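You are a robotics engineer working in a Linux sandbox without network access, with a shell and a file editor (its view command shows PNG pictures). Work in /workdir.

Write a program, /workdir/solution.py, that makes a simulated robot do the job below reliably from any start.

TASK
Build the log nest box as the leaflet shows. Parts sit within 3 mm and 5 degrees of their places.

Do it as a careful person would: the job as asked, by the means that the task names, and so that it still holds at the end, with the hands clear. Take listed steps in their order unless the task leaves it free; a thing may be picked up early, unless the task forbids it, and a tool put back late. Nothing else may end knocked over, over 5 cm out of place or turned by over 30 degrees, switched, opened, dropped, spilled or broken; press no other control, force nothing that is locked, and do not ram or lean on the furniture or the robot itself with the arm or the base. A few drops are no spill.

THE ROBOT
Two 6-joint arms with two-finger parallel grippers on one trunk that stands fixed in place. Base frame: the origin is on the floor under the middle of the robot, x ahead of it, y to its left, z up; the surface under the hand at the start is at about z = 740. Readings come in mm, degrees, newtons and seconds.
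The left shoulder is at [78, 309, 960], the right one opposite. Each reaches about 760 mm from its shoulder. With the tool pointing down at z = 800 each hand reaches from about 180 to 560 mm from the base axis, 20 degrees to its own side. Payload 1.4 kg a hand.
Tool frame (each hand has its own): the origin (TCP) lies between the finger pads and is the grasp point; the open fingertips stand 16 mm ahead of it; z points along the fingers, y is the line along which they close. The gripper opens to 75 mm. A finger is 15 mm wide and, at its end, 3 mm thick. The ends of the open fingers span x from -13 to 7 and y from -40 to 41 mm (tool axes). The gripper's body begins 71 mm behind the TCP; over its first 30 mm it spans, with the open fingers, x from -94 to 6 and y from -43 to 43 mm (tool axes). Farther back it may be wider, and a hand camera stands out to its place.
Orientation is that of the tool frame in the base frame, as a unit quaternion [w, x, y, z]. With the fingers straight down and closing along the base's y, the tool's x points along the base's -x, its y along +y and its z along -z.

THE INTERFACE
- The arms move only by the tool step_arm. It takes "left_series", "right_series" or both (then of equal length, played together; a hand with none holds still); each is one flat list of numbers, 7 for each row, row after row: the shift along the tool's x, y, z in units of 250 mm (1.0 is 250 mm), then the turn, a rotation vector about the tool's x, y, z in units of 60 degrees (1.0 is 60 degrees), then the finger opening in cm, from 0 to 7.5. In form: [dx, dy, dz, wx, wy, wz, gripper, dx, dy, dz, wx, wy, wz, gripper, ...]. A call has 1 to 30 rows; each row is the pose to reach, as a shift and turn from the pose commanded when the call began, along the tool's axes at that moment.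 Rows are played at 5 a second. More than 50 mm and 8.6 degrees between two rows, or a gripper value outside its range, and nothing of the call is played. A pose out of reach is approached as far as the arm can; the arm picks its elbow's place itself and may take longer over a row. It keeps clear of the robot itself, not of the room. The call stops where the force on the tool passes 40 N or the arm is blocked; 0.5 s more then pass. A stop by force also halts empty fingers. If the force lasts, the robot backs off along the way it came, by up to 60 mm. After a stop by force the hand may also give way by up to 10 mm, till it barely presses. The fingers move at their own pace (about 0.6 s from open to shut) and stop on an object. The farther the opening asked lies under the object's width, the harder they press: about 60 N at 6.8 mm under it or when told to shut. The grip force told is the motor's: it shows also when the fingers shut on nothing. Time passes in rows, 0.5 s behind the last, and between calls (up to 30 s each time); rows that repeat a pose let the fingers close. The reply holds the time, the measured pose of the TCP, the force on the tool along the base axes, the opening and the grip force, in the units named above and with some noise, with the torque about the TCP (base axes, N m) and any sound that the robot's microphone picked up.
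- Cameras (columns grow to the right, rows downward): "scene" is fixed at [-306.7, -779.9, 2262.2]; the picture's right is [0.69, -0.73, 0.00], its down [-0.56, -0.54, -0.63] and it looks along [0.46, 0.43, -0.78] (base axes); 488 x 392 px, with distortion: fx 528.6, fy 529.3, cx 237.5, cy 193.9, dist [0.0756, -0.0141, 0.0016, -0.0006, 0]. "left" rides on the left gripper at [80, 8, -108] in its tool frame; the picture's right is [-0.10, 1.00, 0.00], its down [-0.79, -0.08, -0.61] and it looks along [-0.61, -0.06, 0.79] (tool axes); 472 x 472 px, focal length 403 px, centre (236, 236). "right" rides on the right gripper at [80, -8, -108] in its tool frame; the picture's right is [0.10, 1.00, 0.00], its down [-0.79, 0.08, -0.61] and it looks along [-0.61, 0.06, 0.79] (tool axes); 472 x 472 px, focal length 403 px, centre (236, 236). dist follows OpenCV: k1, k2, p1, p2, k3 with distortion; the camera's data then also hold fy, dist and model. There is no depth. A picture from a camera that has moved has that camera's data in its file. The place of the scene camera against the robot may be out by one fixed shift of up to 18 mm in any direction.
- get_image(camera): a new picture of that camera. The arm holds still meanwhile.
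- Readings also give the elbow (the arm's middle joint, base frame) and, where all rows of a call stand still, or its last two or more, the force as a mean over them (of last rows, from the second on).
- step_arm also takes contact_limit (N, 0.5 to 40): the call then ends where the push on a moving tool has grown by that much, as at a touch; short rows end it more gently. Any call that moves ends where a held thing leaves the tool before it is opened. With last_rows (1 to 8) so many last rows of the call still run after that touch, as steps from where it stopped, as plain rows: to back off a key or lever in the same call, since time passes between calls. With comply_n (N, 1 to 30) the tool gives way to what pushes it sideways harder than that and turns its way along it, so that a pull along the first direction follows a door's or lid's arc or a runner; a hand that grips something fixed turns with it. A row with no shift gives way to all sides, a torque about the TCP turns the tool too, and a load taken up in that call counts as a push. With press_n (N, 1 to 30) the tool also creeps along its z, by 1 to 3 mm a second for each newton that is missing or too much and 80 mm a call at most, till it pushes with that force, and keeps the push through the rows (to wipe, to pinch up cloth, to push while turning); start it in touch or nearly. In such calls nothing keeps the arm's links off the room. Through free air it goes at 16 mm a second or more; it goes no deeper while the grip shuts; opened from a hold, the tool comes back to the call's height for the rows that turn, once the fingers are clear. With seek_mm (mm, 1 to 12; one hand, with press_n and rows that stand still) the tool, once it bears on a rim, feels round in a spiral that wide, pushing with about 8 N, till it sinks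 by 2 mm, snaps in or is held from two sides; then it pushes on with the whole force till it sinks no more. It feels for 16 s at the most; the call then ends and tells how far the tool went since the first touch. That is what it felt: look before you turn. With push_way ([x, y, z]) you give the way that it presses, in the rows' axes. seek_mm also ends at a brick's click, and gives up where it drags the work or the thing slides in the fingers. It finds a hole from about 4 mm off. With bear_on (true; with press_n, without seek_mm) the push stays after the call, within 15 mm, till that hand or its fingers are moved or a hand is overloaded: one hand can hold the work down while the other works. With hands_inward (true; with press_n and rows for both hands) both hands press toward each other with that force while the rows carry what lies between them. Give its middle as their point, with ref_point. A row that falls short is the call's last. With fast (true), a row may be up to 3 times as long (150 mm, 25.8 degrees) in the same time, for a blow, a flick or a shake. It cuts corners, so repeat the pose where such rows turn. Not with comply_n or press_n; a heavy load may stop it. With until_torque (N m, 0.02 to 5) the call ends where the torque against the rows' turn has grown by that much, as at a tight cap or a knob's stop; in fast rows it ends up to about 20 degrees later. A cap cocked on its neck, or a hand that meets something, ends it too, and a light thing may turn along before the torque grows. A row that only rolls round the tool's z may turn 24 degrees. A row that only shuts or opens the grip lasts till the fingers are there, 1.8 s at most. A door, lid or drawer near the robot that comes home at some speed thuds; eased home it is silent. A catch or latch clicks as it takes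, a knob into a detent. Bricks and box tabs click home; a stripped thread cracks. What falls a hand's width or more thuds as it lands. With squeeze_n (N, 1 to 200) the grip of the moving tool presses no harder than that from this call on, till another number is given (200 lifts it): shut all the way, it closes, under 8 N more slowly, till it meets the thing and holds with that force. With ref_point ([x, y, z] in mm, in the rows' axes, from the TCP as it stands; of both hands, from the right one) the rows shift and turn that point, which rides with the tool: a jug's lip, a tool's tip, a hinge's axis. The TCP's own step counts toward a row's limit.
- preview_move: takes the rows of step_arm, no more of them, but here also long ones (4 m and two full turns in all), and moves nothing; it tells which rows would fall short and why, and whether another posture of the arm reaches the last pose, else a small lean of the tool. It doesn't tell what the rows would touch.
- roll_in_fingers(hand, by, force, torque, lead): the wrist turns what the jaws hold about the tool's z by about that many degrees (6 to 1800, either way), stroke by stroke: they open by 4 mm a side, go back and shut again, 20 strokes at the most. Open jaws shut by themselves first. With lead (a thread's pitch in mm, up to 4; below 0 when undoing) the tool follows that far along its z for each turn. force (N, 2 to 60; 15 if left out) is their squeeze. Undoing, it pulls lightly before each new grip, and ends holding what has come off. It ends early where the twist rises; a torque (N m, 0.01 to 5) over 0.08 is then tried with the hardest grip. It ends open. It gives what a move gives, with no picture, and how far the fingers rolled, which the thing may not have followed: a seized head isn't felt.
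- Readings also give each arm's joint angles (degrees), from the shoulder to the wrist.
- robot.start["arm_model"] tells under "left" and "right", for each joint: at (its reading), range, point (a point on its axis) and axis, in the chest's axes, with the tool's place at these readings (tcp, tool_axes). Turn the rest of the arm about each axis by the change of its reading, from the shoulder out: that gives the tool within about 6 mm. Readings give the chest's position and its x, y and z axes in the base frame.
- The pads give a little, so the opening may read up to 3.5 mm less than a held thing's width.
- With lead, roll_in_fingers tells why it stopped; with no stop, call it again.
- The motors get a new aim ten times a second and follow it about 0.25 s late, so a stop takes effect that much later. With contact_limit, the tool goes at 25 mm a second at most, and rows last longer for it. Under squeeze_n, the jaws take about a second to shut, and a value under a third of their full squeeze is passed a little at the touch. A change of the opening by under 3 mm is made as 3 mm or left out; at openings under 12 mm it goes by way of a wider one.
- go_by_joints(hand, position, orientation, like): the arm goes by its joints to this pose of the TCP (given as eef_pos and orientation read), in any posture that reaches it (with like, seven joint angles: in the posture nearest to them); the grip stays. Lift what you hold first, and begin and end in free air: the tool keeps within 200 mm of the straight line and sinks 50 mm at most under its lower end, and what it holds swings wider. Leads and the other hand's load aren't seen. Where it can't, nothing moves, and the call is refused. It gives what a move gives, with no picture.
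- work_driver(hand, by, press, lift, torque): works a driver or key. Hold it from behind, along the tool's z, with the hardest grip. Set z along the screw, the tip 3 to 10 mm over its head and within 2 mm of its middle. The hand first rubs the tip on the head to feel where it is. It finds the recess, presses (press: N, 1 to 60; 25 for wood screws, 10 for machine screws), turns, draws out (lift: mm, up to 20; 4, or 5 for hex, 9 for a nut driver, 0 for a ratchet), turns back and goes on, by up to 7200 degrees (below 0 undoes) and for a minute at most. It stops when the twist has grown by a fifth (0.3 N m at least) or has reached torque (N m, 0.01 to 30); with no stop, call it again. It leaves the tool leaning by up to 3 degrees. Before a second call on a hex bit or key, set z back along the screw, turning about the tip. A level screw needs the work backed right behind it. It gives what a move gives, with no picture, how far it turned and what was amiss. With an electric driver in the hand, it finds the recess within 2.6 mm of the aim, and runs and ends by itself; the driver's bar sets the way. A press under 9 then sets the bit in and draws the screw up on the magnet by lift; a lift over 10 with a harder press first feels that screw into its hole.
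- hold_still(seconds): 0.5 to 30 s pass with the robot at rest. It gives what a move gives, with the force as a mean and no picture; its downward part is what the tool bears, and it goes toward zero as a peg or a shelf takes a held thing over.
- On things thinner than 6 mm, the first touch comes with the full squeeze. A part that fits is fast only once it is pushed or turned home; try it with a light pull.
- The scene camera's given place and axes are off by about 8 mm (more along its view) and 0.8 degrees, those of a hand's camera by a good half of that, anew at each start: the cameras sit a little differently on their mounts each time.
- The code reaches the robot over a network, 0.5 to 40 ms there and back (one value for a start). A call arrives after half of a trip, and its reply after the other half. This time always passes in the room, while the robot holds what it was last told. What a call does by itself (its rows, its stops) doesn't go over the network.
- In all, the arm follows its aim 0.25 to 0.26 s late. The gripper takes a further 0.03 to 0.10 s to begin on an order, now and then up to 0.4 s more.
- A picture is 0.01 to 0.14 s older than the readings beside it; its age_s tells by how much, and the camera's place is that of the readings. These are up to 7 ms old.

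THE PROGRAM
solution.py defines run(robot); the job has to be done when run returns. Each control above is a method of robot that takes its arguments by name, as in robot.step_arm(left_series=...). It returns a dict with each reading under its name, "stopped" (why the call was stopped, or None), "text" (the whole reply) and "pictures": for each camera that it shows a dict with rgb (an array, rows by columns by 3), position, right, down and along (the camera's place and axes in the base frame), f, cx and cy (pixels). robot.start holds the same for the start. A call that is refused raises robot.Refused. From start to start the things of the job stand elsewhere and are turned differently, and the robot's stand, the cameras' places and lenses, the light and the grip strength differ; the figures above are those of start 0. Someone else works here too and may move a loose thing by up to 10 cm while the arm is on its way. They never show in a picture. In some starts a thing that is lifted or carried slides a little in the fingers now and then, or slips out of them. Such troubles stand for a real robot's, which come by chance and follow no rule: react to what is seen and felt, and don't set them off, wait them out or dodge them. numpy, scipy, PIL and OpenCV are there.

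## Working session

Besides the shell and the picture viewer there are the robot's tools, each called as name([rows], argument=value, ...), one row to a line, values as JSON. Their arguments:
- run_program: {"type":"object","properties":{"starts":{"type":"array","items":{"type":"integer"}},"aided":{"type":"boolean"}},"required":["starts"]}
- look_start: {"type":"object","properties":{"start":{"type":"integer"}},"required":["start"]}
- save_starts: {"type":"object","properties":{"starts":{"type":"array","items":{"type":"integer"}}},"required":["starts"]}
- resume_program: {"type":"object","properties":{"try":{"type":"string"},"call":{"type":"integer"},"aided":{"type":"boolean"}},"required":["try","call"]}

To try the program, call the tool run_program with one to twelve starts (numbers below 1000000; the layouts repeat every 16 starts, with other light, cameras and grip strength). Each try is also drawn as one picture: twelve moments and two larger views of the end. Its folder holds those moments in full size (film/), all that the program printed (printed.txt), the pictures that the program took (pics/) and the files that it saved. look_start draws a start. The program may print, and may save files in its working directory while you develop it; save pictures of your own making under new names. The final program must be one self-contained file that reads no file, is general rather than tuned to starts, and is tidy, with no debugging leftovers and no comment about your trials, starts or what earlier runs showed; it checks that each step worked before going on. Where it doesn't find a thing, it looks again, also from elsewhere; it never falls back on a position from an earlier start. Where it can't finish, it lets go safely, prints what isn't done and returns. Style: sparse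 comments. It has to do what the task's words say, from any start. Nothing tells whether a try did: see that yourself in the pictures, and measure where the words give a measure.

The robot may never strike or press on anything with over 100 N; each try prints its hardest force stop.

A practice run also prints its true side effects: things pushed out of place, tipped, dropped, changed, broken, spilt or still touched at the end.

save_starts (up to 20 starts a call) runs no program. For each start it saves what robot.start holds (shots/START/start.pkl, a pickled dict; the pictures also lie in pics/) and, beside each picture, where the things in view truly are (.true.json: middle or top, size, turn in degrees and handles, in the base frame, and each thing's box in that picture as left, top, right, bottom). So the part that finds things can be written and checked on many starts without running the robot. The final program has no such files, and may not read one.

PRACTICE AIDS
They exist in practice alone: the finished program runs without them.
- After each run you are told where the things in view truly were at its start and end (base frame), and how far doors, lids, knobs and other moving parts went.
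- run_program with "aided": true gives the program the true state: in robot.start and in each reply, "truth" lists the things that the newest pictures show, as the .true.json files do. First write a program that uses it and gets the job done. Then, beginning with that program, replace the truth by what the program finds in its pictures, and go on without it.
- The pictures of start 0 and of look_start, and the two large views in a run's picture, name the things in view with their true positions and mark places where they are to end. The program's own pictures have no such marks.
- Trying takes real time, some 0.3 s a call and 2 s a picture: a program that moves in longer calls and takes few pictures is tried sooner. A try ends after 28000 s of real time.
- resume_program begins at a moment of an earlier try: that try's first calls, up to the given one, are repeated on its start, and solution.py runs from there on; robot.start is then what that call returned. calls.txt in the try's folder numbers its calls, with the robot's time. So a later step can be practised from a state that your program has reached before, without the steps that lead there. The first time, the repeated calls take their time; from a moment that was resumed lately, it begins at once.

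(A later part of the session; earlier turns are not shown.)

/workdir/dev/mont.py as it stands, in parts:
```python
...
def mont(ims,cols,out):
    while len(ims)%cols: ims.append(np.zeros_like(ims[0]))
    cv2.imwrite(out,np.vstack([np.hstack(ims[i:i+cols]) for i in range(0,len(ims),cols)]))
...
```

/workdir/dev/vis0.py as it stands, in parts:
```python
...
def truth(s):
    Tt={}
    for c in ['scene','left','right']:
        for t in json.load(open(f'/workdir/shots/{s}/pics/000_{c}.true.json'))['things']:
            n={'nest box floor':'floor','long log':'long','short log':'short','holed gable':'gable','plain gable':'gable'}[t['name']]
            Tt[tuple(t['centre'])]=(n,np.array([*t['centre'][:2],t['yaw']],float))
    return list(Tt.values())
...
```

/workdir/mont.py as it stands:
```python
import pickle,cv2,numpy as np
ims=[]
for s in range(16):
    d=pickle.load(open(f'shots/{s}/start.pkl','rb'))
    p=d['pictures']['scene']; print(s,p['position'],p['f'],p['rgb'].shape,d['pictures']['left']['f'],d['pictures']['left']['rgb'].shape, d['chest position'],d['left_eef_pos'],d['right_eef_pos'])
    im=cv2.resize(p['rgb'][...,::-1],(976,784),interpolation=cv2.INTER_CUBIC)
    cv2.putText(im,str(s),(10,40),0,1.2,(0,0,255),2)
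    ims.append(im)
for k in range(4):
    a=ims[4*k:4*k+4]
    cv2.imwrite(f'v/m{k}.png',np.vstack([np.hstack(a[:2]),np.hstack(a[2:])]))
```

View /workdir/v/a.png

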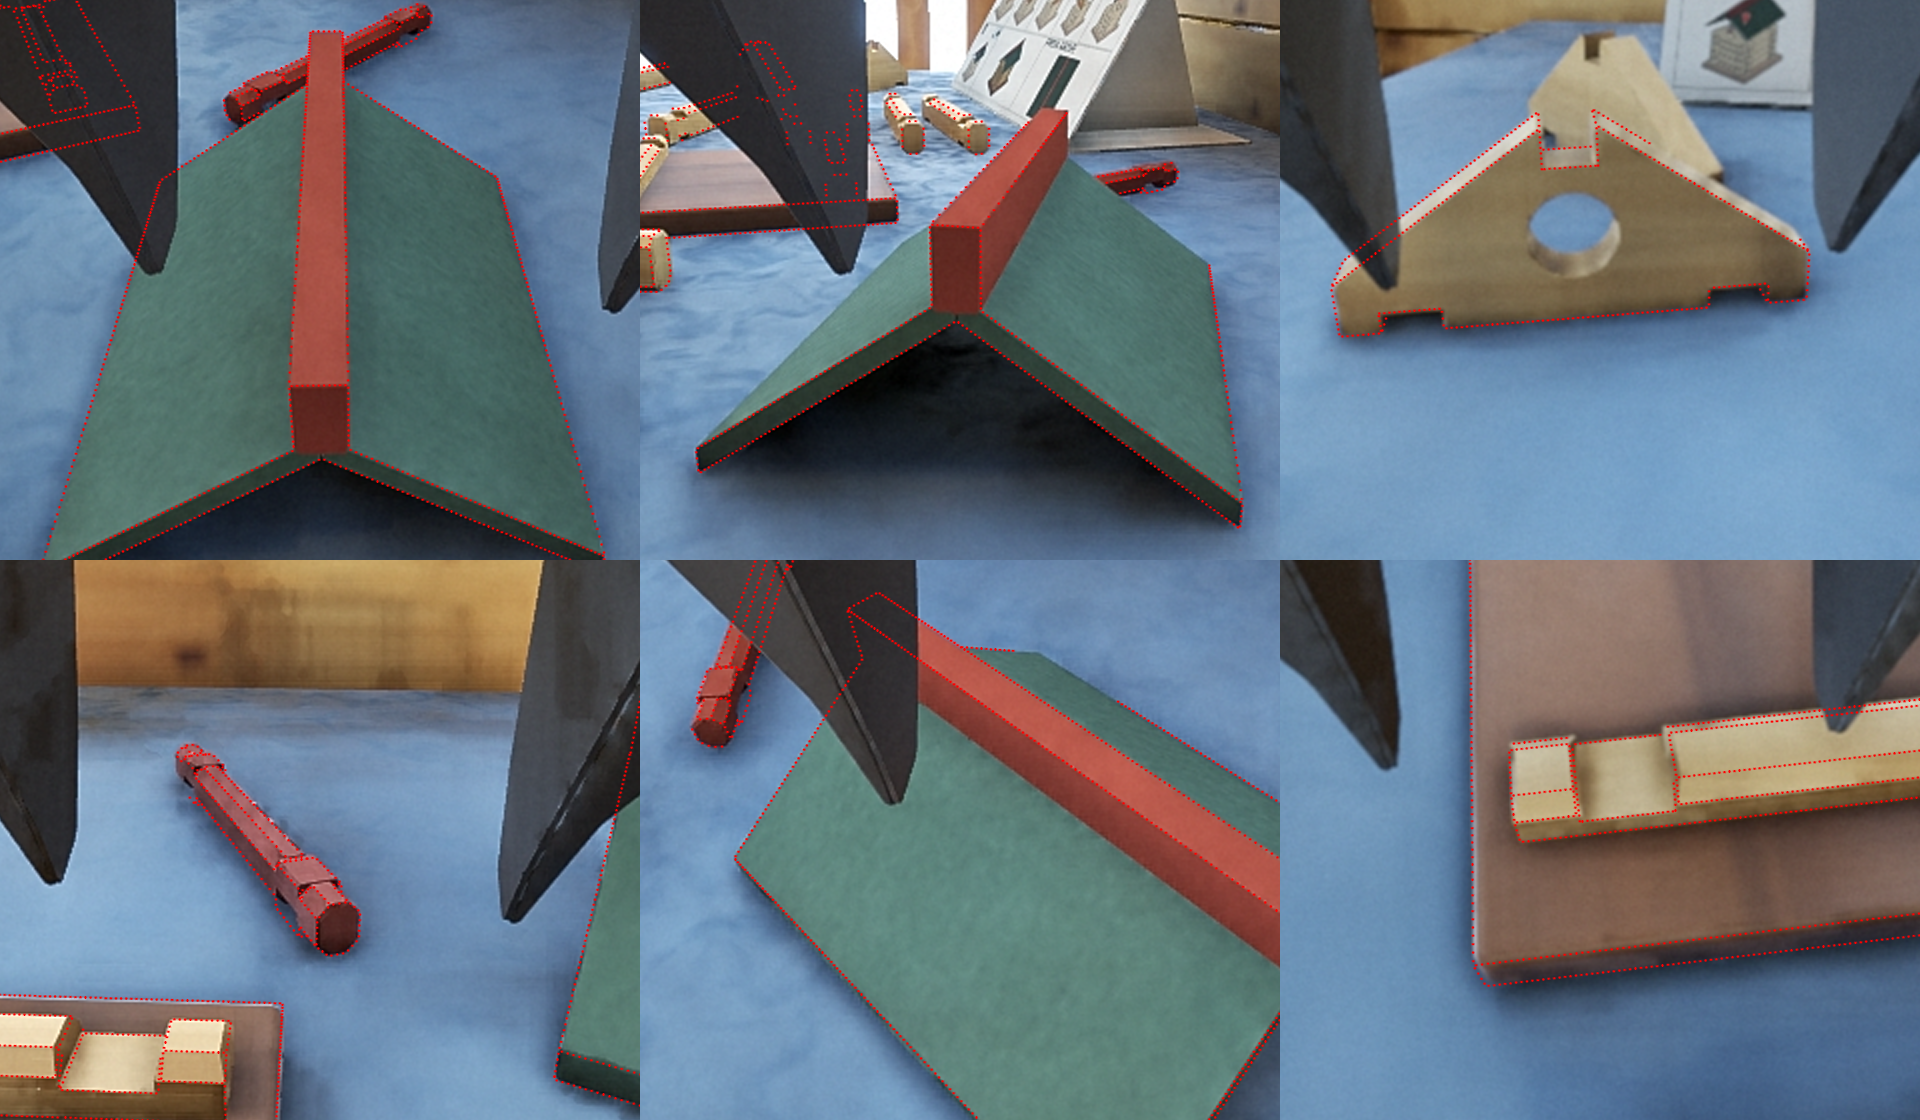

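```bash
cd /workdir; ls; ls dev runs; cat dev/base.py; cat dev/vis0.py
```

```text
dev
mont.py
pics
runs
shots
solution.py
start0
v
dev:
ba0.pkl
ba1.pkl
ba2.pkl
ba3.pkl
base.py
e2.py
e3.py
fing.pkl
kin.py
mont.py
reach.py
t1.py
t2.py
t3.py
t4.py
t5.py
t6.py
t7.py
t7b.py
t8.py
t9.py
vis0.py
zoom.py

runs:
002_start1
003_start0
004_start3
005_start3
import numpy as np, time, pickle, cv2
from scipy.spatial.transform import Rotation as Rot
np.set_printoptions(precision=2,suppress=True,linewidth=200)
def q2R(q): return Rot.from_quat([q[1],q[2],q[3],q[0]]).as_matrix()
def R2q(R):
    x,y,z,w=Rot.from_matrix(R).as_quat(); return [float(w),float(x),float(y),float(z)]
DOWN=np.diag([-1.,1,-1])
def skew(a): return np.array([[0,-a[2],a[1]],[a[2],0,-a[0]],[-a[1],a[0],0.]])
def rexp(v):
    t=np.sqrt(v[0]*v[0]+v[1]*v[1]+v[2]*v[2])
    if t<1e-9: return np.eye(3)
    K=skew(np.asarray(v)/t); return np.eye(3)+np.sin(t)*K+(1-np.cos(t))*K@K
def rlog(R): return Rot.from_matrix(R).as_rotvec()
def Rx(a): return rexp([np.radians(a),0,0])
def Ry(a): return rexp([0,np.radians(a),0])
def Rz(a): return rexp([0,0,np.radians(a)])
FORE=np.hypot(245,60); FA=np.degrees(np.arctan2(60,245))
def ik(h,p,R):
    sg=1 if h=='left' else -1
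    W=p-44*R[:,0]-166.3*R[:,2]-np.array([60,300*sg,960])
    psi=np.degrees(np.arctan2(W[1],W[0]))
    M=Rz(-psi)@R@DOWN
    side=np.degrees(np.arcsin(np.clip(-M[1,2],-1,1))); pit=np.degrees(np.arctan2(M[0,2],M[2,2])); roll=np.degrees(np.arctan2(M[1,0],M[1,1]))
    r=np.hypot(W[0],W[1])-20+74*np.sin(np.radians(pit)); z=W[2]+74*np.cos(np.radians(pit))
    d=np.hypot(r,z); c=(d*d-264**2-FORE**2)/(2*264*FORE)
    if abs(c)>1: return None
    b=np.degrees(np.arccos(c))
    q2=np.degrees(np.arctan2(r,z))-np.degrees(np.arctan2(FORE*np.sin(np.radians(b)),264+FORE*c))
    q3=b+FA; q4=180+pit-q2-q3
    return np.array([-psi*sg,q2,q3,q4,90+side*sg,roll*sg])
def fk(h,q):
    sg=1 if h=='left' else -1
    A=Rz(-q[0]*sg); p=np.array([60,300*sg,960.])+A@[20,0,0]
    p=p+A@Ry(q[1])@[0,0,264]; p=p+A@Ry(q[1]+q[2]-90)@[245,0,60]
    B=A@Ry(q[1]+q[2]+q[3]-180); p=p+B@[0,0,-74]
    R=B@Rx((q[4]-90)*sg)@Rz(q[5]*sg)@DOWN
    return p+44*R[:,0]+166.3*R[:,2],R
LO=np.array([-148,-88,2,-88,2,-118.]);HI=np.array([173,118,175,88,178,118.])
def ok(h,p,R,m=2):
    q=ik(h,np.array(p,float),R)
    return q is not None and (q>LO+m).all() and (q<HI-m).all() and q[2]>22
def J(o,h): return np.array(o[h+'_joint angles'])[[0,1,3,4,5,6]]
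class Arm:
    def __init__(s,robot,h):
        s.r=robot;s.h=h;s.p=np.array(robot.start[h+'_eef_pos']);s.R=q2R(robot.start[h+'_orientation']);s.g=7.5;s.o=robot.start
        c=robot.start['pictures'][h]
        s.cp=s.R.T@(c['position']-s.p); s.cR=s.R.T@np.array([c['right'],c['down'],c['along']]).T
    def rows(s,poses,quiet=False,**kw):
        rows=[]
        for p,R,g in poses: rows+=list(s.R.T@(p-s.p)/250)+list(np.degrees(rlog(s.R.T@R))/60)+[g]
        t=time.time()
        o=s.o=s.r.step_arm(**{s.h+'_series':[float(x) for x in rows]},**kw)
        s.p,s.R,s.g=poses[-1]
        s.mp=np.array(o[s.h+'_eef_pos']);s.mR=q2R(o[s.h+'_orientation'])
        e=s.mp-s.p; er=np.degrees(rlog(s.mR@s.R.T))
        q=ik(s.h,s.p,s.R)
        if not quiet: print(s.h[0],s.p.round(1),'e',e,er,'dq',None if q is None else J(o,s.h)-q,'F',o[s.h+'_ft_force'],'w',o[s.h+'_gripper_width'],o[s.h+'_gripper_force'],o['stopped'],'t%.1f'%(time.time()-t),o['clock'])
        if o['stopped']: s.p,s.R=s.mp,s.mR; print(o['text'][:400])
        return o
    def path(s,pts,g=None,step=40,hold=1):
        g=s.g if g is None else g; out=[];p0,R0=s.p,s.R
        for p,R in pts:
            p=np.array(p,float);w=rlog(R0.T@R)
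            n=int(max(1,np.ceil(np.linalg.norm(p-p0)/step),np.ceil(np.degrees(np.linalg.norm(w))/8)))
            out+=[(p0+(p-p0)*i/n,R0@rexp(w*i/n),g) for i in range(1,n+1)];p0,R0=p,R
        return out+[out[-1]]*hold
    def via(s,pts,g=None,step=40,hold=1,**kw):
        P=s.path(pts,g,step,hold)
        for i in range(0,len(P),30): o=s.rows(P[i:i+30],**kw)
        return o
    def go(s,p,R,g=None,**kw): return s.via([(p,R)],g,**kw)
    def viewpose(s,P,az,tilt,d,row=200):
        R=Rz(az)@Ry(-tilt)@DOWN
        ray=s.cR@np.array([0,(row-236)/403,1]);ray/=np.linalg.norm(ray)
        return np.array(P,float)-R@(s.cp+d*ray),R
    def pic(s): return s.r.get_image(camera=s.h)['pictures'][s.h]
from base import *
from scipy.spatial import ConvexHull
def T(R=None,p=(0,0,0)):
    M=np.eye(4); M[:3,3]=p
    if R is not None: M[:3,:3]=R
    return M
def inv(M): return T(M[:3,:3].T,-M[:3,:3].T@M[:3,3])
def app(M,P): return P@M[:3,:3].T+M[:3,3]
def Texp(x): return T(rexp(x[3:]),x[:3])
class Shape:
    def __init__(s,pieces):
        s.V=np.vstack(pieces); s.planes=[]; s.verts=[]; E=[]; o=0
        for P in pieces:
            P=np.asarray(P,float); H=ConvexHull(P); eq=H.equations
            s.planes.append(eq[np.unique(eq.round(4),axis=0,return_index=True)[1]]); s.verts.append(P)
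            for f,nb in enumerate(H.neighbors):
                for k,g in enumerate(nb):
                    if g>f and eq[f,:3]@eq[g,:3]<0.97: E.append(np.delete(H.simplices[f],k)+o)
            o+=len(P)
        s.E=np.array(E)
class Cam:
    def __init__(s,pic,pose=None):
        s.rgb=pic['rgb']; s.f=pic['f']; s.c=np.array([pic['cx'],pic['cy']])-0.5
        s.T=T(Rot.from_matrix(np.array([pic['right'],pic['down'],pic['along']]).T).as_matrix(),pic['position'])
        s.T0=s.T.copy()
        s.im=s.rgb.astype(np.float32)
    def px(s,Pc): return Pc[...,:2]/np.maximum(Pc[...,2:],1)*s.f+s.c
    def proj(s,P): return s.px(app(inv(s.T),P))
    def cast(s,uv,bodies):
        d=np.c_[(uv-s.c)/s.f,np.ones(len(uv))]; z=np.full(len(uv),1e5); who=np.full(len(uv),-1); nrm=np.zeros((len(uv),3))
        Ci=inv(s.T)
        for b,(sh,M) in enumerate(bodies):
            M=Ci@M; R,t=M[:3,:3],M[:3,3]
            for pl,V in zip(sh.planes,sh.verts):
                Vc=V@R.T+t
                if Vc[:,2].max()<1: continue
                u=s.px(Vc); i=np.flatnonzero(((uv>=u.min(0))&(uv<=u.max(0))).all(1))
                if not len(i): continue
                n=pl[:,:3]@R.T; c=pl[:,3]-n@t; den=d[i]@n.T; tt=-c/np.where(np.abs(den)<1e-9,1e-9,den)
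                tin=np.where(den<0,tt,-1e9); k=tin.argmax(1); t0=tin[np.arange(len(i)),k]; t1=np.where(den>=0,tt,1e9).min(1)
                hit=(t0<t1)&(t0>0)&(t0<z[i]); j=i[hit]; z[j]=t0[hit]; who[j]=b; nrm[j]=n[k[hit]]
        return z,who,nrm
    def samples(s,bodies,b,step=4.,gap=1.0):
        sh,M=bodies[b]; M=inv(s.T)@M; Vc=app(M,sh.V); u=s.px(Vc)
        L=np.linalg.norm(u[sh.E[:,0]]-u[sh.E[:,1]],axis=1); n=np.where((Vc[sh.E,2].min(1)>20)&(L>5),np.minimum(L/step,150),0).astype(int)
        e=np.repeat(np.arange(len(n)),n); t=(np.arange(n.sum())-np.repeat(np.cumsum(n)-n,n)+.5)/n[e]
        A,B=sh.E[e,0],sh.E[e,1]; Pc=Vc[A]+(Vc[B]-Vc[A])*t[:,None]; uv=s.px(Pc); tg=(u[B]-u[A])/L[e,None]; nn=np.c_[-tg[:,1],tg[:,0]]
        k=((uv>4)&(uv<s.rgb.shape[1]-5)).all(1); A,B,t,Pc,uv,nn,e=A[k],B[k],t[k],Pc[k],uv[k],nn[k],e[k]
        z,who,nr=s.cast(np.vstack([uv-nn*gap*.3,uv+nn*gap*.3]),bodies); z=z.reshape(2,-1)-Pc[:,2]; who=who.reshape(2,-1); nr=nr.reshape(2,-1,3)
        near=(np.abs(z)<1.0)&(who==b)
        k=near.any(0)&(z>-1.0).all(0)&((who[0]!=who[1])|((nr[0]*nr[1]).sum(1)<.9)|(z.max(0)>3))
        return dict(A=A[k],B=B[k],t=t[k],uv=uv[k],n=nn[k],who=who[:,k],nr=nr[:,k],e=e[k])
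    def profile(s,uv,n,R):
        o=np.arange(-R,R+.01,.5); tg=np.c_[n[:,1],-n[:,0]]; acc=0
        for a in (-1.3,0,1.3):
            p=((uv+a*tg)[:,None]+n[:,None]*o[None,:,None]).astype(np.float32)
            acc=acc+cv2.remap(s.im,p[...,0],p[...,1],cv2.INTER_CUBIC,borderMode=cv2.BORDER_REPLICATE)
        return o,acc/3
def octa(x,w,h,cy,cz):
    return [[x,sy*y,sz*z] for sy in (-1,1) for sz in (-1,1) for y,z in ((w/2,h/2-cz),(w/2-cy,h/2))]
def box(x0,x1,y0,y1,z0,z1): return np.array([[x,y,z] for x in (x0,x1) for y in (y0,y1) for z in (z0,z1)],float)
def logp(L,xs,nw,cy,cz,le,lz,nd,w=18,h=28):
    o=lambda x:octa(x,w,h,cy,cz); i=lambda x:octa(x,w-.02,h-2*lz,cy,cz)
    a,b=xs-nw/2,xs+nw/2
    P=[np.array(i(-a)+o(-a+le)+o(a-le)+i(a))]
    for sg in (-1,1):
        P+=[np.array(i(b)+o(b+le)+o(L/2))*[sg,1,1],box(a,b,-w/2,w/2,-h/2+nd,h/2-nd)*[sg,1,1]]
    return P
def floorp(g):
    P=[box(-g['fx']+g['ox'],g['fx']+g['ox'],-g['fy']+g['oy'],g['fy']+g['oy'],0,g['ft'])]
    for sg in (-1,1):
        for p in logp(g['Ls'],g['xs'],g['nw'],g['cy'],g['cz'],g['le'],g['lz'],g['nd']):
            p=p.copy();p[:,2]=np.maximum(p[:,2],0);P.append(p+[0,sg*g['xl'],g['ft']])
    return P
def prism(xz,y0,y1): return np.array([[x,y,z] for x,z in xz for y in (y0,y1)],float)
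def gablep(g):
    L=g['gL']/2;top=lambda x:g['ge']+(L-x)*g['gs']; a,b=g['xs']-g['nw']/2,g['xs']+g['nw']/2; sw=g['sw']/2
    P=[box(-a,a,-9,9,0,g['nd']),box(-sw,sw,-9,9,g['nd'],g['sz'])]
    for sg in (-1,1):
        P+=[prism([(sw,g['nd']),(L,g['nd']),(L,top(L)),(sw,top(sw))],-9,9)*[sg,1,1],box(b,L,-9,9,0,g['nd'])*[sg,1,1]]
    return P
def ridgep(g):
    w=g['rw'];o=lambda x:octa(x,w,g['rh'],g['rc'],g['rc']);a,b=g['rx']-g['rn']/2,g['rx']+g['rn']/2
    P=[np.array(o(-a)+o(a))]
    for sg in (-1,1): P+=[np.array(o(b)+o(g['rL']/2))*[sg,1,1],box(a,b,-w/2,w/2,-g['rh']/2,-g['rh']/2+g['rb'])*[sg,1,1]]
    return P
def roofp(g):
    a=np.arctan(g['gs2']);W=g['oW'];t=g['ot'];H=W*g['gs2']
    P=[box(-g['cL']/2,g['cL']/2,-g['cw']/2,g['cw']/2,H+2,g['ch'])]
    for sg in (-1,1):
        p=prism([(0,H),(W,0),(W,t),(0,H+t)],-g['oL']/2,g['oL']/2)
        P.append(p[:,[1,0,2]]*[1,sg,1])
    return P
G0=dict(Ll=175,Ls=150,xl=62,xs=49.5,nw=22,cy=4,cz=5,le=1.5,lz=2,nd=7,fx=85,fy=95,ft=16,ox=0,oy=0,gL=150,ge=16,gs=.72,sw=20,sz=50,
        rw=16,rh=16,rc=4.7,rx=62,rn=22,rL=175,rb=16,oW=85,gs2=.7,ot=6,oL=190,cL=190,cw=12,ch=85)
def pieces(name,g):
    if name=='long': return [p+[0,0,14] for p in logp(g['Ll'],g['xl'],g['nw'],g['cy'],g['cz'],g['le'],g['lz'],g['nd'])]
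    if name=='short': return [p+[0,0,14] for p in logp(g['Ls'],g['xs'],g['nw'],g['cy'],g['cz'],g['le'],g['lz'],g['nd'])]
    if name=='ridge': return [p+[0,0,g['rh']/2] for p in ridgep(g)]
    return dict(floor=floorp,gable=gablep,roof=roofp)[name](g)
import json,glob
def loadpic(f):
    d=json.load(open(f[:-4]+'.json')); d['rgb']=np.ascontiguousarray(cv2.imread(f)[...,::-1]); return d
def truth(s):
    Tt={}
    for c in ['scene','left','right']:
        for t in json.load(open(f'/workdir/shots/{s}/pics/000_{c}.true.json'))['things']:
            n={'nest box floor':'floor','long log':'long','short log':'short','holed gable':'gable','plain gable':'gable'}[t['name']]
            Tt[tuple(t['centre'])]=(n,np.array([*t['centre'][:2],t['yaw']],float))
    return list(Tt.values())
def flat(x): return T(Rz(x[2]),[x[0],x[1],740])
def draw(cam,bodies,sc=2,which=None,flip=True):
    im=cv2.resize(cam.rgb[...,::-1],None,fx=sc,fy=sc,interpolation=cv2.INTER_CUBIC)
    for b in (range(len(bodies)) if which is None else which):
        for u in cam.samples(bodies,b,step=2.5)['uv']: cv2.circle(im,tuple(np.round(((u+.5)*sc-.5)*8).astype(int)),5,(0,0,255),-1,cv2.LINE_AA,3)
    return np.ascontiguousarray(im[::-1,::-1]) if flip else im
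def nominal(h):
    s=1 if h=='left' else -1
    a=np.array([-0.6085,-.059*s,.7914]);r=np.array([-.0965*s,.9953,0]);a/=np.linalg.norm(a);r-=a*(a@r);r/=np.linalg.norm(r)
    return T(np.array([r,np.cross(a,r),a]).T,[80,7.7*s,-107.7])
FING=np.array([[-56.33,2.57,-42.78],[-7.82,-.19,12.49],[6.19,.38,16.25],[6.33,2.81,14.73],[6.55,7.45,-12.39],[6.76,24.93,-54.9],[6.92,24.74,-63.97]])
def fmask(cam,mount,h,w):
    m=np.zeros(cam.rgb.shape[:2],np.uint8);Ci=inv(mount);s=1 if h=='left' else -1
    for sg in(-1,1):
        Q=np.vstack([FING[0]+(FING[0]-FING[1])*.5,FING,[7,25,-75]]);u=cam.px(app(Ci,(Q+[0,w/2,0])*[1,sg,1]))
        cv2.fillPoly(m,[u.round().astype(np.int32)],1)
    for Q in([[10.2,s*(w/2-39),-66.3],[10.2,s*(w/2+25),-66.3],[10,s*(w/2+25),-90],[10,s*(w/2-39),-90]],[[0,-60,-68],[0,60,-68],[0,60,-100],[0,-60,-100]]):
        cv2.fillPoly(m,[cam.px(app(Ci,np.array(Q))).round().astype(np.int32)],1)
    return cv2.dilate(m,np.ones((7,7)))>0
def classes(rgb):
    L=np.log(cv2.GaussianBlur(rgb.astype(np.float32),(0,0),.8)+4);u=L[...,0]-L[...,1];v=L[...,2]-L[...,1]
    hue=np.degrees(np.arctan2(-v,u));sat=np.hypot(u,v);c=np.full(u.shape,5,np.uint8)
    c[(v-u>.15)&(v>.04)]=0;c[(hue>47)&(hue<110)&(sat>.12)]=1;c[(hue>14)&(hue<=47)&(sat>.15)]=2;c[(hue>-30)&(hue<=14)&(sat>.3)]=3;c[(u<-.17)&(v<.04)]=4
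    return c
def match(cam,uv,n,R):
    o,p=cam.profile(uv,n,R+1.5);g=np.linalg.norm(p[:,3:]-p[:,:-3],axis=2);o=(o[3:]+o[:-3])/2
    pk=(g[:,1:-1]>=g[:,2:])&(g[:,1:-1]>g[:,:-2]);sc=pk*np.minimum(g[:,1:-1],30)*np.exp(-.5*(o[1:-1]/(R*.6))**2)
    j=sc.argmax(1)+1;i=np.arange(len(j));a,b,c=g[i,j-1],g[i,j],g[i,j+1]
    return o[j]+.5*np.clip(.5*(a-c)/(a-2*b+c-1e-9),-1,1),np.clip((b-6)/25,0,1)*(sc.max(1)>0)
```

```bash
cd /workdir; cat dev/t4.py; cat dev/t6.py; cat dev/t7b.py; cat dev/t8.py; cat dev/e3.py; cat dev/mont.py
```

```text
from vis0 import *
from mont import mont
from scipy.optimize import least_squares
LOG=pickle.load(open('../runs/005_start3/log.pkl','rb'))
def nominal(h):
    s=1 if h=='left' else -1
    a=np.array([-0.6085,-.059*s,.7914]);r=np.array([-.0965*s,.9953,0]);a/=np.linalg.norm(a);r-=a*(a@r);r/=np.linalg.norm(r)
    return T(np.array([r,np.cross(a,r),a]).T,[80,7.7*s,-107.7])
obs=[];A=[]
for s in range(16):
    st=pickle.load(open(f'../shots/{s}/start.pkl','rb'))
    for h in('left','right'):
        obs.append((2*s+(h=='right'),h,75.,Cam(st['pictures'][h])))
        A.append(rlog((inv(nominal(h))@inv(T(q2R(st[h+'_orientation']),st[h+'_eef_pos']))@obs[-1][3].T)[:3,:3]))
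print('nominal err',np.degrees(np.mean(A[::2],0)),np.degrees(np.mean(A[1::2],0)))
for l in LOG[:13]+LOG[21:25]:
    w=l['o'][l['h']+'_gripper_width']
    if w>10: obs.append((6+(l['h']=='right'),l['h'],w,Cam(l['pic'])))
P0=np.array([[-50,1,-49],[-7.7,.7,12.6],[6.8,.5,15],[6.9,2.5,15],[7,7.5,-13.7],[7,25,-56],[6.6,26,-64],[6,0,-65.5]],float)
segs=[(0,1),(1,2),(2,3),(3,4),(4,5),(5,6)]
def model(P,h,w):
    S=[]
    for sg in(-1,1):
        Q=(P+[0,w/2,0])*[1,sg,1]
        S+=[(Q[a],Q[b],sg) for a,b in segs]
    m=1 if h=='left' else -1
    S.append((np.array([P[7,0],m*(w/2-30),P[7,2]]),np.array([P[7,0],m*(w/2+2),P[7,2]]),-m))
    return np.array([s[0] for s in S]),np.array([s[1] for s in S]),np.array([s[2] for s in S])
NS=[22,4,1,8,16,2]*2+[12]
seg=np.repeat(np.arange(13),NS);tt=np.concatenate([(np.arange(n)+.5)/n for n in NS])
def uvn(P,x,h,w,cam):
    a,b,sg=model(P,h,w);Ci=inv(nominal(h)@Texp(x));ua,ub=cam.px(app(Ci,a)),cam.px(app(Ci,b))
    uv=cam.px(app(Ci,a[seg]+(b-a)[seg]*tt[:,None]));t=(ub-ua)/np.linalg.norm(ub-ua,axis=1)[:,None]
    return uv,(np.c_[t[:,1],-t[:,0]]*sg[:,None])[seg]
X=np.zeros((32,6));P=P0.copy()
free=np.ones((8,3),bool);free[7,1]=False
sig=np.array([2.2,2.2,4.5,.008,.008,.008])
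def grad(cam,uv,n,R):
    o,p=cam.profile(uv,n,R+1);p=np.log(p.clip(0)+25);g=np.linalg.norm(p[:,4:]-p[:,:-4],axis=2);ok=(uv>3).all(1)&(uv<468).all(1)
    return o[2:-2],g*ok[:,None]
rng=np.random.default_rng(0)
for it,R in enumerate([30,14,10,6,4,3,2,2]):
    D=[]
    for k,h,w,cam in obs:
        if it<3 and w==75:
            uv,n=uvn(P,X[k],h,w,cam);o,g=grad(cam,uv,n,40);g=cv2.GaussianBlur(np.minimum(g,.35),(0,0),sigmaX=4,sigmaY=.01)
            Jm=np.array([((uvn(P,X[k]+np.eye(6)[j]*sig[j]*.1,h,w,cam)[0]-uv)*n).sum(1)*10 for j in range(6)]).T
            c=np.zeros(6)
            for sc in(1,.4,.15):
                C=c+rng.normal(size=(4000,6))*sc;C[0]=c;sco=g[np.arange(len(uv)),np.clip(((C@Jm.T+40)*2).round().astype(int),0,160)].sum(1)-.05*((C+X[k]/sig)**2).sum(1);c=C[sco.argmax()]
            X[k]+=c*sig
        uv,n=uvn(P,X[k],h,w,cam);o,g=grad(cam,uv,n,min(R,8));j=g[:,1:-1].argmax(1)+1;i=np.arange(len(j));a,b,c=g[i,j-1],g[i,j],g[i,j+1]
        d=o[j]+.5*np.clip(.5*(a-c)/(a-2*b+c-1e-9),-1,1);D.append((uv+n*d[:,None],n,np.clip(b/.3,0,1)*(b>.1)))
    for gn in range(3):
        nP=free.sum();H=np.zeros((nP+192,)*2);b=np.zeros(nP+192);rs=[]
        for (k,h,w,cam),(q,n,wt) in zip(obs,D):
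            f=lambda P,x:((uvn(P,x,h,w,cam)[0]-q)*n).sum(1);r=f(P,X[k]);Jm=[]
            for a in np.argwhere(free): Q=P.copy();Q[tuple(a)]+=.01;Jm.append((f(Q,X[k])-r)/.01)
            for j in range(6): Jm.append((f(P,X[k]+np.eye(6)[j]*1e-4)-r)/1e-4)
            Jm=np.array(Jm).T;W=wt/(1+(r/(R/4))**2)/(R/2)**2;ii=np.r_[:nP,nP+6*k:nP+6*k+6];H[np.ix_(ii,ii)]+=Jm.T@(Jm*W[:,None]);b[ii]-=Jm.T@(W*r);rs.append(np.median(np.abs(r[wt>.3])))
        pw=np.r_[np.full(nP,1/8**2),np.tile(1/sig**2,32)];H+=np.diag(pw);b-=pw*np.r_[(P-P0)[free],X.ravel()]
        dx=np.linalg.solve(H,b);P[free]+=dx[:nP];X+=dx[nP:].reshape(32,6)
    print(it,np.mean(rs),np.max(rs))
print(P);print(X[:,:3].mean(0),X[:,:3].std(0),np.degrees(X[:,3:].mean(0)),np.degrees(X[:,3:].std(0)),np.abs(X[:,:3]).max(0));print(X[6],X[7])
pickle.dump((P,X),open('fing.pkl','wb'))
ims=[]
for k,h,w,cam in [obs[i] for i in (0,3,9,12,23,26,34,38)]:
    im=cam.rgb[...,::-1].copy()
    for u in uvn(P,X[k],h,w,cam)[0]: cv2.circle(im,tuple(np.round(u).astype(int)),1,(0,0,255),-1)
    ims.append(im[150:])
mont(ims,4,'../v/a.png')
from vis0 import *
from mont import mont
X=pickle.load(open('fing.pkl','rb'))[1]
obs=[]
LOG=pickle.load(open('../runs/005_start3/log.pkl','rb'))
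for l in LOG[4:5]+LOG[10:28]: obs.append((l['h'],Cam(l['pic']),J(l['o'],l['h'])))
for f in sorted(glob.glob('../runs/004_start3/pics/*.png')):
    if 'scene' in f or int(f.split('/')[-1][:3]) in(37,40): continue
    obs.append((f[:-4].split('_')[-1],Cam(loadpic(f)),None))
tr=truth(3);nt=len(tr)
tr+=[('gable',np.array([585,520,-60.])),('ridge',np.array([665,0,25.])),('roof',np.array([590,-200,65.]))]
g=dict(G0);rng=np.random.default_rng(0)
def mk(g,tr):
    S={n:Shape(pieces(n,g)) for n in set(n for n,x in tr)};return [(S[n],flat(x)) for n,x in tr]
bodies=mk(g,tr)[:nt]
for h,cam,q in obs:
    x=X[6+(h=='right')];cam.T=cam.T@Texp(x);cam.T0=cam.T.copy();cam.mask=fmask(cam,nominal(h)@Texp(x),h,75);c=classes(cam.rgb)
    uv=np.stack(np.meshgrid(np.arange(-40,512,5.),np.arange(-40,512,5.)),-1).reshape(-1,2);z,who,nr=cam.cast(uv,bodies);k=who>=0
    if k.sum()<30: continue
    m=k.reshape(111,111);ring=(cv2.dilate(m.astype(np.uint8),np.ones((7,7)))>0).ravel()&~k
    d=np.c_[(uv-cam.c)/cam.f,np.ones(len(uv))];dw=d@cam.T[:3,:3].T;z=np.where(k,z,(740-cam.T[2,3])/dw[:,2]);Pc=d*z[:,None];Pw=app(cam.T,Pc)
    lab=np.where(k,1,0);lab[k&(Pw[:,2]<756.1)&(np.array([n=='floor' for n,x in tr])[who])]=2
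    sel=rng.permutation(np.flatnonzero(k|ring))[:900];Pc,lab=Pc[sel],lab[sel];mid=Pc.mean(0)
    best=np.zeros(6);sig=np.array([10,10,7,.03,.03,.04])
    for sc,bl in((1.3,6),(.6,4),(.3,2),(.15,1.5),(.08,1)):
        maps=np.array([cv2.GaussianBlur(np.pad(np.where(cam.mask,.6,c==j),100,constant_values=.6).astype(np.float32),(0,0),bl) for j in range(3)])
        C=best+rng.normal(size=(1500,6))*sig*sc;C[0]=best
        Q=Pc+C[:,None,:3]+np.cross(C[:,None,3:],(Pc-mid)[None]);u=(cam.px(Q)+100.5).astype(int).clip(0,671)
        s=maps[lab,u[...,1],u[...,0]].mean(1)-.002*((C/sig)**2).sum(1);best=C[np.argsort(-s)[:5]].mean(0)
    cam.T=cam.T@inv(T(None,mid+best[:3])@T(rexp(best[3:]))@T(None,-mid))
pickle.dump((obs,tr,nt,g),open('ba0.pkl','wb'))
bodies=mk(g,tr)
mont([cv2.resize(draw(c,bodies,1),None,fx=.66,fy=.66,interpolation=cv2.INTER_AREA) for h,c,q in obs[13:]],6,'../v/a.png')
from vis0 import *
from mont import mont
obs,tr,nt,g=pickle.load(open('ba2.pkl','rb'))
g.update(sz=50,le=1.5,lz=2,rw=16,rh=16,rc=4.5,rb=16,rx=62.5,rn=22,rL=175)
keys=[k for k in g if k not in('Ll','Ls','fx','fy','gL')];X0=np.array([x for n,x in tr]);g0=dict(g)
nb=len(tr);nk=len(keys);N=nk+3*nb+6*len(obs)
for it,R in enumerate([6,5,4,4,3,3,2.5,2.5,2,2,1.5,1.5]):
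    S={n:Shape(pieces(n,g)) for n in set(n for n,x in tr)};bodies=[(S[n],flat(x)) for n,x in tr]
    dV={n:np.array([(np.vstack(pieces(n,{**g,k:g[k]+1e-3}))-S[n].V)/1e-3 for k in keys]) for n in S}
    H=np.zeros((N,N));bb=np.zeros(N);st={}
    for ci,(h,cam,q) in enumerate(obs):
        Ci=inv(cam.T)
        for b,(n,x) in enumerate(tr):
            s=cam.samples(bodies,b,step=5);u=s['uv'].round().astype(int);k=~cam.mask[u[:,1],u[:,0]]
            if k.sum()<5: continue
            A,B,t,uv,nn=[s[a][k] for a in('A','B','t','uv','n')];V=S[n].V;Pb=V[A]+(V[B]-V[A])*t[:,None];Pw=app(bodies[b][1],Pb);Pc=app(Ci,Pw)
            Rr=R if b>=nt else min(R,5)
            d,w=match(cam,uv,nn,Rr);gc=np.c_[nn,-(nn*Pc[:,:2]).sum(1)/Pc[:,2]]*cam.f/Pc[:,2:];gw=gc@Ci[:3,:3];gb=gw@bodies[b][1][:3,:3]
            Jg=((dV[n][:,A]+(dV[n][:,B]-dV[n][:,A])*t[None,:,None])*gb).sum(2).T
            Jm=np.c_[Jg,gw[:,:2],np.cross(Pb,gb)[:,2]*np.pi/180,-gc,-np.cross(Pc,gc)];W=w/(1+(d/(Rr/4))**2)/(Rr/2)**2
            ii=np.r_[:nk,nk+3*b:nk+3*b+3,nk+3*nb+6*ci:nk+3*nb+6*ci+6];H[np.ix_(ii,ii)]+=Jm.T@(Jm*W[:,None]);bb[ii]+=Jm.T@(W*d)
            st.setdefault(n,[]).append(d[w>.5])
    sg=np.r_[[.1 if k in('gs','gs2') else 5 for k in keys],np.tile([.3,.3,.3],nt),np.tile([20,20,10],nb-nt),np.tile([10,10,10,.04,.04,.04],len(obs))]
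    cur=np.r_[[g[k]-g0[k] for k in keys],(np.array([x for n,x in tr])-X0).ravel(),np.concatenate([np.r_[(inv(c.T0)@c.T)[:3,3],rlog((inv(c.T0)@c.T)[:3,:3])] for h,c,q in obs])]
    H+=np.diag(1/sg**2);dx=np.linalg.solve(H,bb-cur/sg**2)
    for i,k in enumerate(keys): g[k]+=dx[i]
    for b in range(nb): tr[b]=(tr[b][0],tr[b][1]+dx[nk+3*b:nk+3*b+3])
    for ci,(h,cam,q) in enumerate(obs): cam.T=cam.T@Texp(dx[nk+3*nb+6*ci:][:6])
    if it>10: print(it,{n:round(float(np.median(np.abs(np.concatenate(v)))),2) for n,v in st.items()})
C=np.sqrt(np.diag(np.linalg.inv(H)))
print(' '.join('%s=%.2f(%.2f)'%(k,g[k],C[i]) for i,k in enumerate(keys)));print(tr[-2:]);print((np.array([x for n,x in tr])-X0)[:nt].std(0))
pickle.dump((obs,tr,nt,g),open('ba3.pkl','wb'))
S={n:Shape(pieces(n,g)) for n in set(n for n,x in tr)};bodies=[(S[n],flat(x)) for n,x in tr]
mont([draw(obs[i][1],bodies,2)[a:a+560,b:b+640] for i,a,b in ((16,250,100),(17,250,50),(25,300,150),(37,200,200),(15,280,0),(31,380,150))],3,'../v/a.png')
from vis0 import *
obs,tr,nt,g=pickle.load(open('ba1.pkl','rb'));X=pickle.load(open('fing.pkl','rb'))[1]
def torques(h,q):
    sg=1 if h=='left' else -1
    def com(q):
        A=Rz(-q[0]*sg);p0=A@[20,0,0];p1=p0+A@Ry(q[1])@[0,0,264];p2=p1+A@Ry(q[1]+q[2]-90)@[245,0,60];p,R=fk(h,q);W=p-44*R[:,0]-166.3*R[:,2]-[0,0,960]
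        return 1.4*(p0[2]+p1[2])/2+1.0*(p1[2]+p2[2])/2+.45*p2[2]+.4*W[2]+.8*(W+R@[8,0,75])[2]
    return np.array([(com(q+np.eye(6)[j]*.01)-com(q))/np.radians(.01) for j in range(6)])*-9.81e-3
rows={'left':[],'right':[]}
for i,(h,cam,q) in enumerate(obs):
    M=nominal(h)@Texp(X[6+(h=='right')]);A=cam.T0@inv(M);B=cam.T@inv(M)
    q0=ik(h,A[:3,3],A[:3,:3]);q1=ik(h,B[:3,3],B[:3,:3])
    rows[h].append((i,q0,q1-q0,B[:3,3]-A[:3,3],torques(h,q0)))
for h in rows:
    for i,q0,d,dp,t in rows[h]: print(h[0],i,q0.round(0),d.round(1),dp.round(0),t[1:5].round(1))
LOG=[]
def snap(A,tag):
    p=A.pic(); LOG.append(dict(tag=tag,h=A.h,pic=p,o={k:v for k,v in A.o.items() if k not in('pictures','text','truth')},cp=A.p,cR=A.R))
def views(A,name,P,L,zmin=800):
    for az,tilt,d in L:
        while True:
            p,R=A.viewpose(P,az,tilt,d)
            if p[2]>=zmin: break
            d+=5
        if not ok(A.h,p,R): print('skip',name,az,tilt,d);continue
        up=lambda p:np.array([p[0],p[1],max(p[2],850)])
        A.via([(up(A.p),A.R),(up(p),R),(p,R)],hold=2)
        snap(A,name)
def run(robot):
    L=Arm(robot,'left');R=Arm(robot,'right')
    R.go([300,-520,900],Rz(-60)@DOWN);L.go([300,680,880],Rz(20)@DOWN)
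    for A in (L,R):
        for g in (5.5,3.6,1.8,0,7.5):
            A.go(A.p,A.R,g=g,hold=4);snap(A,'finger')
    F=[455,78,760]
    L.go([330,300,900],DOWN)
    views(L,'floor',F,[(0,0,300),(-30,0,330),(-60,-10,260),(-90,0,300),(-120,0,260),(-90,25,280),(-45,25,350),(0,25,300),(30,0,260),(55,0,280),(0,-15,240),(-30,0,220),(-30,0,330)],810)
    L.go([300,450,900],DOWN)
    R.go([330,-200,900],DOWN)
    views(R,'floor',F,[(0,0,300),(30,0,330),(60,0,260),(90,0,300),(120,10,260),(90,25,280),(45,25,350),(0,25,300),(-25,10,280),(45,0,220),(30,0,330)],810)
    R.go([R.p[0],R.p[1],880],R.R)
    views(R,'roof',[590,-210,770],[(15,5,300),(60,15,300),(70,35,320),(40,0,260),(-30,10,250)],845)
    views(R,'ridge',[630,0,750],[(30,20,230),(-10,20,230),(65,25,220)],810)
    R.go([R.p[0],R.p[1],880],R.R);R.go([300,-350,900],DOWN)
    Rg=Rz(-90)@DOWN
    L.go([393,78,850],Rg,g=5);L.go([393,78,805],Rg,hold=2);snap(L,'grab')
    o=L.go([393,78,750],Rg,step=5,contact_limit=5);snap(L,'grab')
    L.go(L.p+[0,0,4],L.R);L.go(L.p,L.R,g=0,hold=5);snap(L,'grab')
    L.go(L.p+[60,0,0],L.R,step=10);snap(L,'grab')
    L.go(L.p+[0,0,0],Rz(35)@L.R,step=10);snap(L,'grab')
    L.go(L.p,L.R,g=5,hold=3);L.go(L.p+[0,0,80],L.R);snap(L,'grab')
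    pickle.dump(LOG,open('log.pkl','wb'))
import sys,cv2,numpy as np,glob,os
def mont(ims,cols,out):
    while len(ims)%cols: ims.append(np.zeros_like(ims[0]))
    cv2.imwrite(out,np.vstack([np.hstack(ims[i:i+cols]) for i in range(0,len(ims),cols)]))
if __name__=='__main__':
    d,cols,sc=sys.argv[1],int(sys.argv[2]),float(sys.argv[3]); ims=[]
    F=sorted(glob.glob(d+'/pics/*.png'),key=lambda f:int(os.path.basename(f).split('_')[0]))
    sel=[]
    for a in sys.argv[4:]:
        lo,hi=(a.split('-')*2)[:2] if '-' in a else (a,a)
        sel+=[f for f in F if int(lo)<=int(os.path.basename(f).split('_')[0])<=int(hi)]
    for f in sel:
        im=cv2.imread(f)
        if 'scene' not in f: im=im[::-1,::-1]
        im=cv2.resize(im,(int(472*sc),int(472*sc)),interpolation=cv2.INTER_CUBIC)
        cv2.putText(im,os.path.basename(f)[:-4],(5,18),0,.6,(0,255,255),2); ims.append(im)
    mont(ims,cols,'/workdir/v/a.png')
```

View /workdir/start0/pics/000_scene.png

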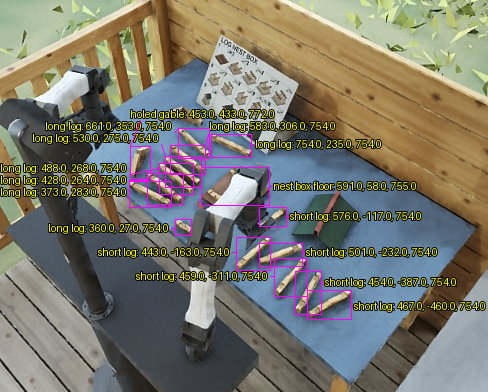

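```bash
cd /workdir/dev; cat > lay.py <<'E'
from vis0 import *
from mont import mont
ims=[]
for s in range(16):
    st=pickle.load(open(f'../shots/{s}/start.pkl','rb'));p=st['pictures']['scene']
    Rm=np.array([p['right'],p['down'],p['along']]);xs=np.arange(950,100,-3.5);ys=np.arange(800,-800,-3.5)
    Y,X=np.meshgrid(ys,xs);P=np.stack([X,Y,np.full(X.shape,750)],-1)-p['position'];Pc=P@Rm.T
    K=np.array([[p['f'],0,p['cx']],[0,p.get('fy',p['f']),p['cy']],[0,0,1]]);u=cv2.projectPoints(Pc.reshape(-1,3),np.zeros(3),np.zeros(3),K,np.array(p.get('dist',[0]*5),float))[0].reshape(*X.shape,2).astype(np.float32)
    im=cv2.remap(p['rgb'][...,::-1].copy(),u[...,0],u[...,1],cv2.INTER_CUBIC)
    f=lambda x,y:(int((800-y)/3.5),int((950-x)/3.5))
    for sg in(-1,1):
        for r in(530,630): cv2.circle(im,f(60,300*sg),int(r/3.5),(0,255,255),1)
    for n,x in truth(s):
        if n=='floor': continue
        L=87 if n=='long' else 75;d=np.array([np.cos(np.radians(x[2])),np.sin(np.radians(x[2]))])*L
        cv2.line(im,f(*(x[:2]-d)),f(*(x[:2]+d)),(0,0,255) if n!='gable' else (255,0,255),1)
    cv2.putText(im,str(s),(5,18),0,.6,(0,255,255),2);ims.append(im)
mont(ims,4,'../v/a.png')
E
python3 lay.py; cd ..; cp v/a.png v/lay.png; python3 dev/mont.py runs/005_start3 5 0.7 10-34
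```

```text
(no output)
```

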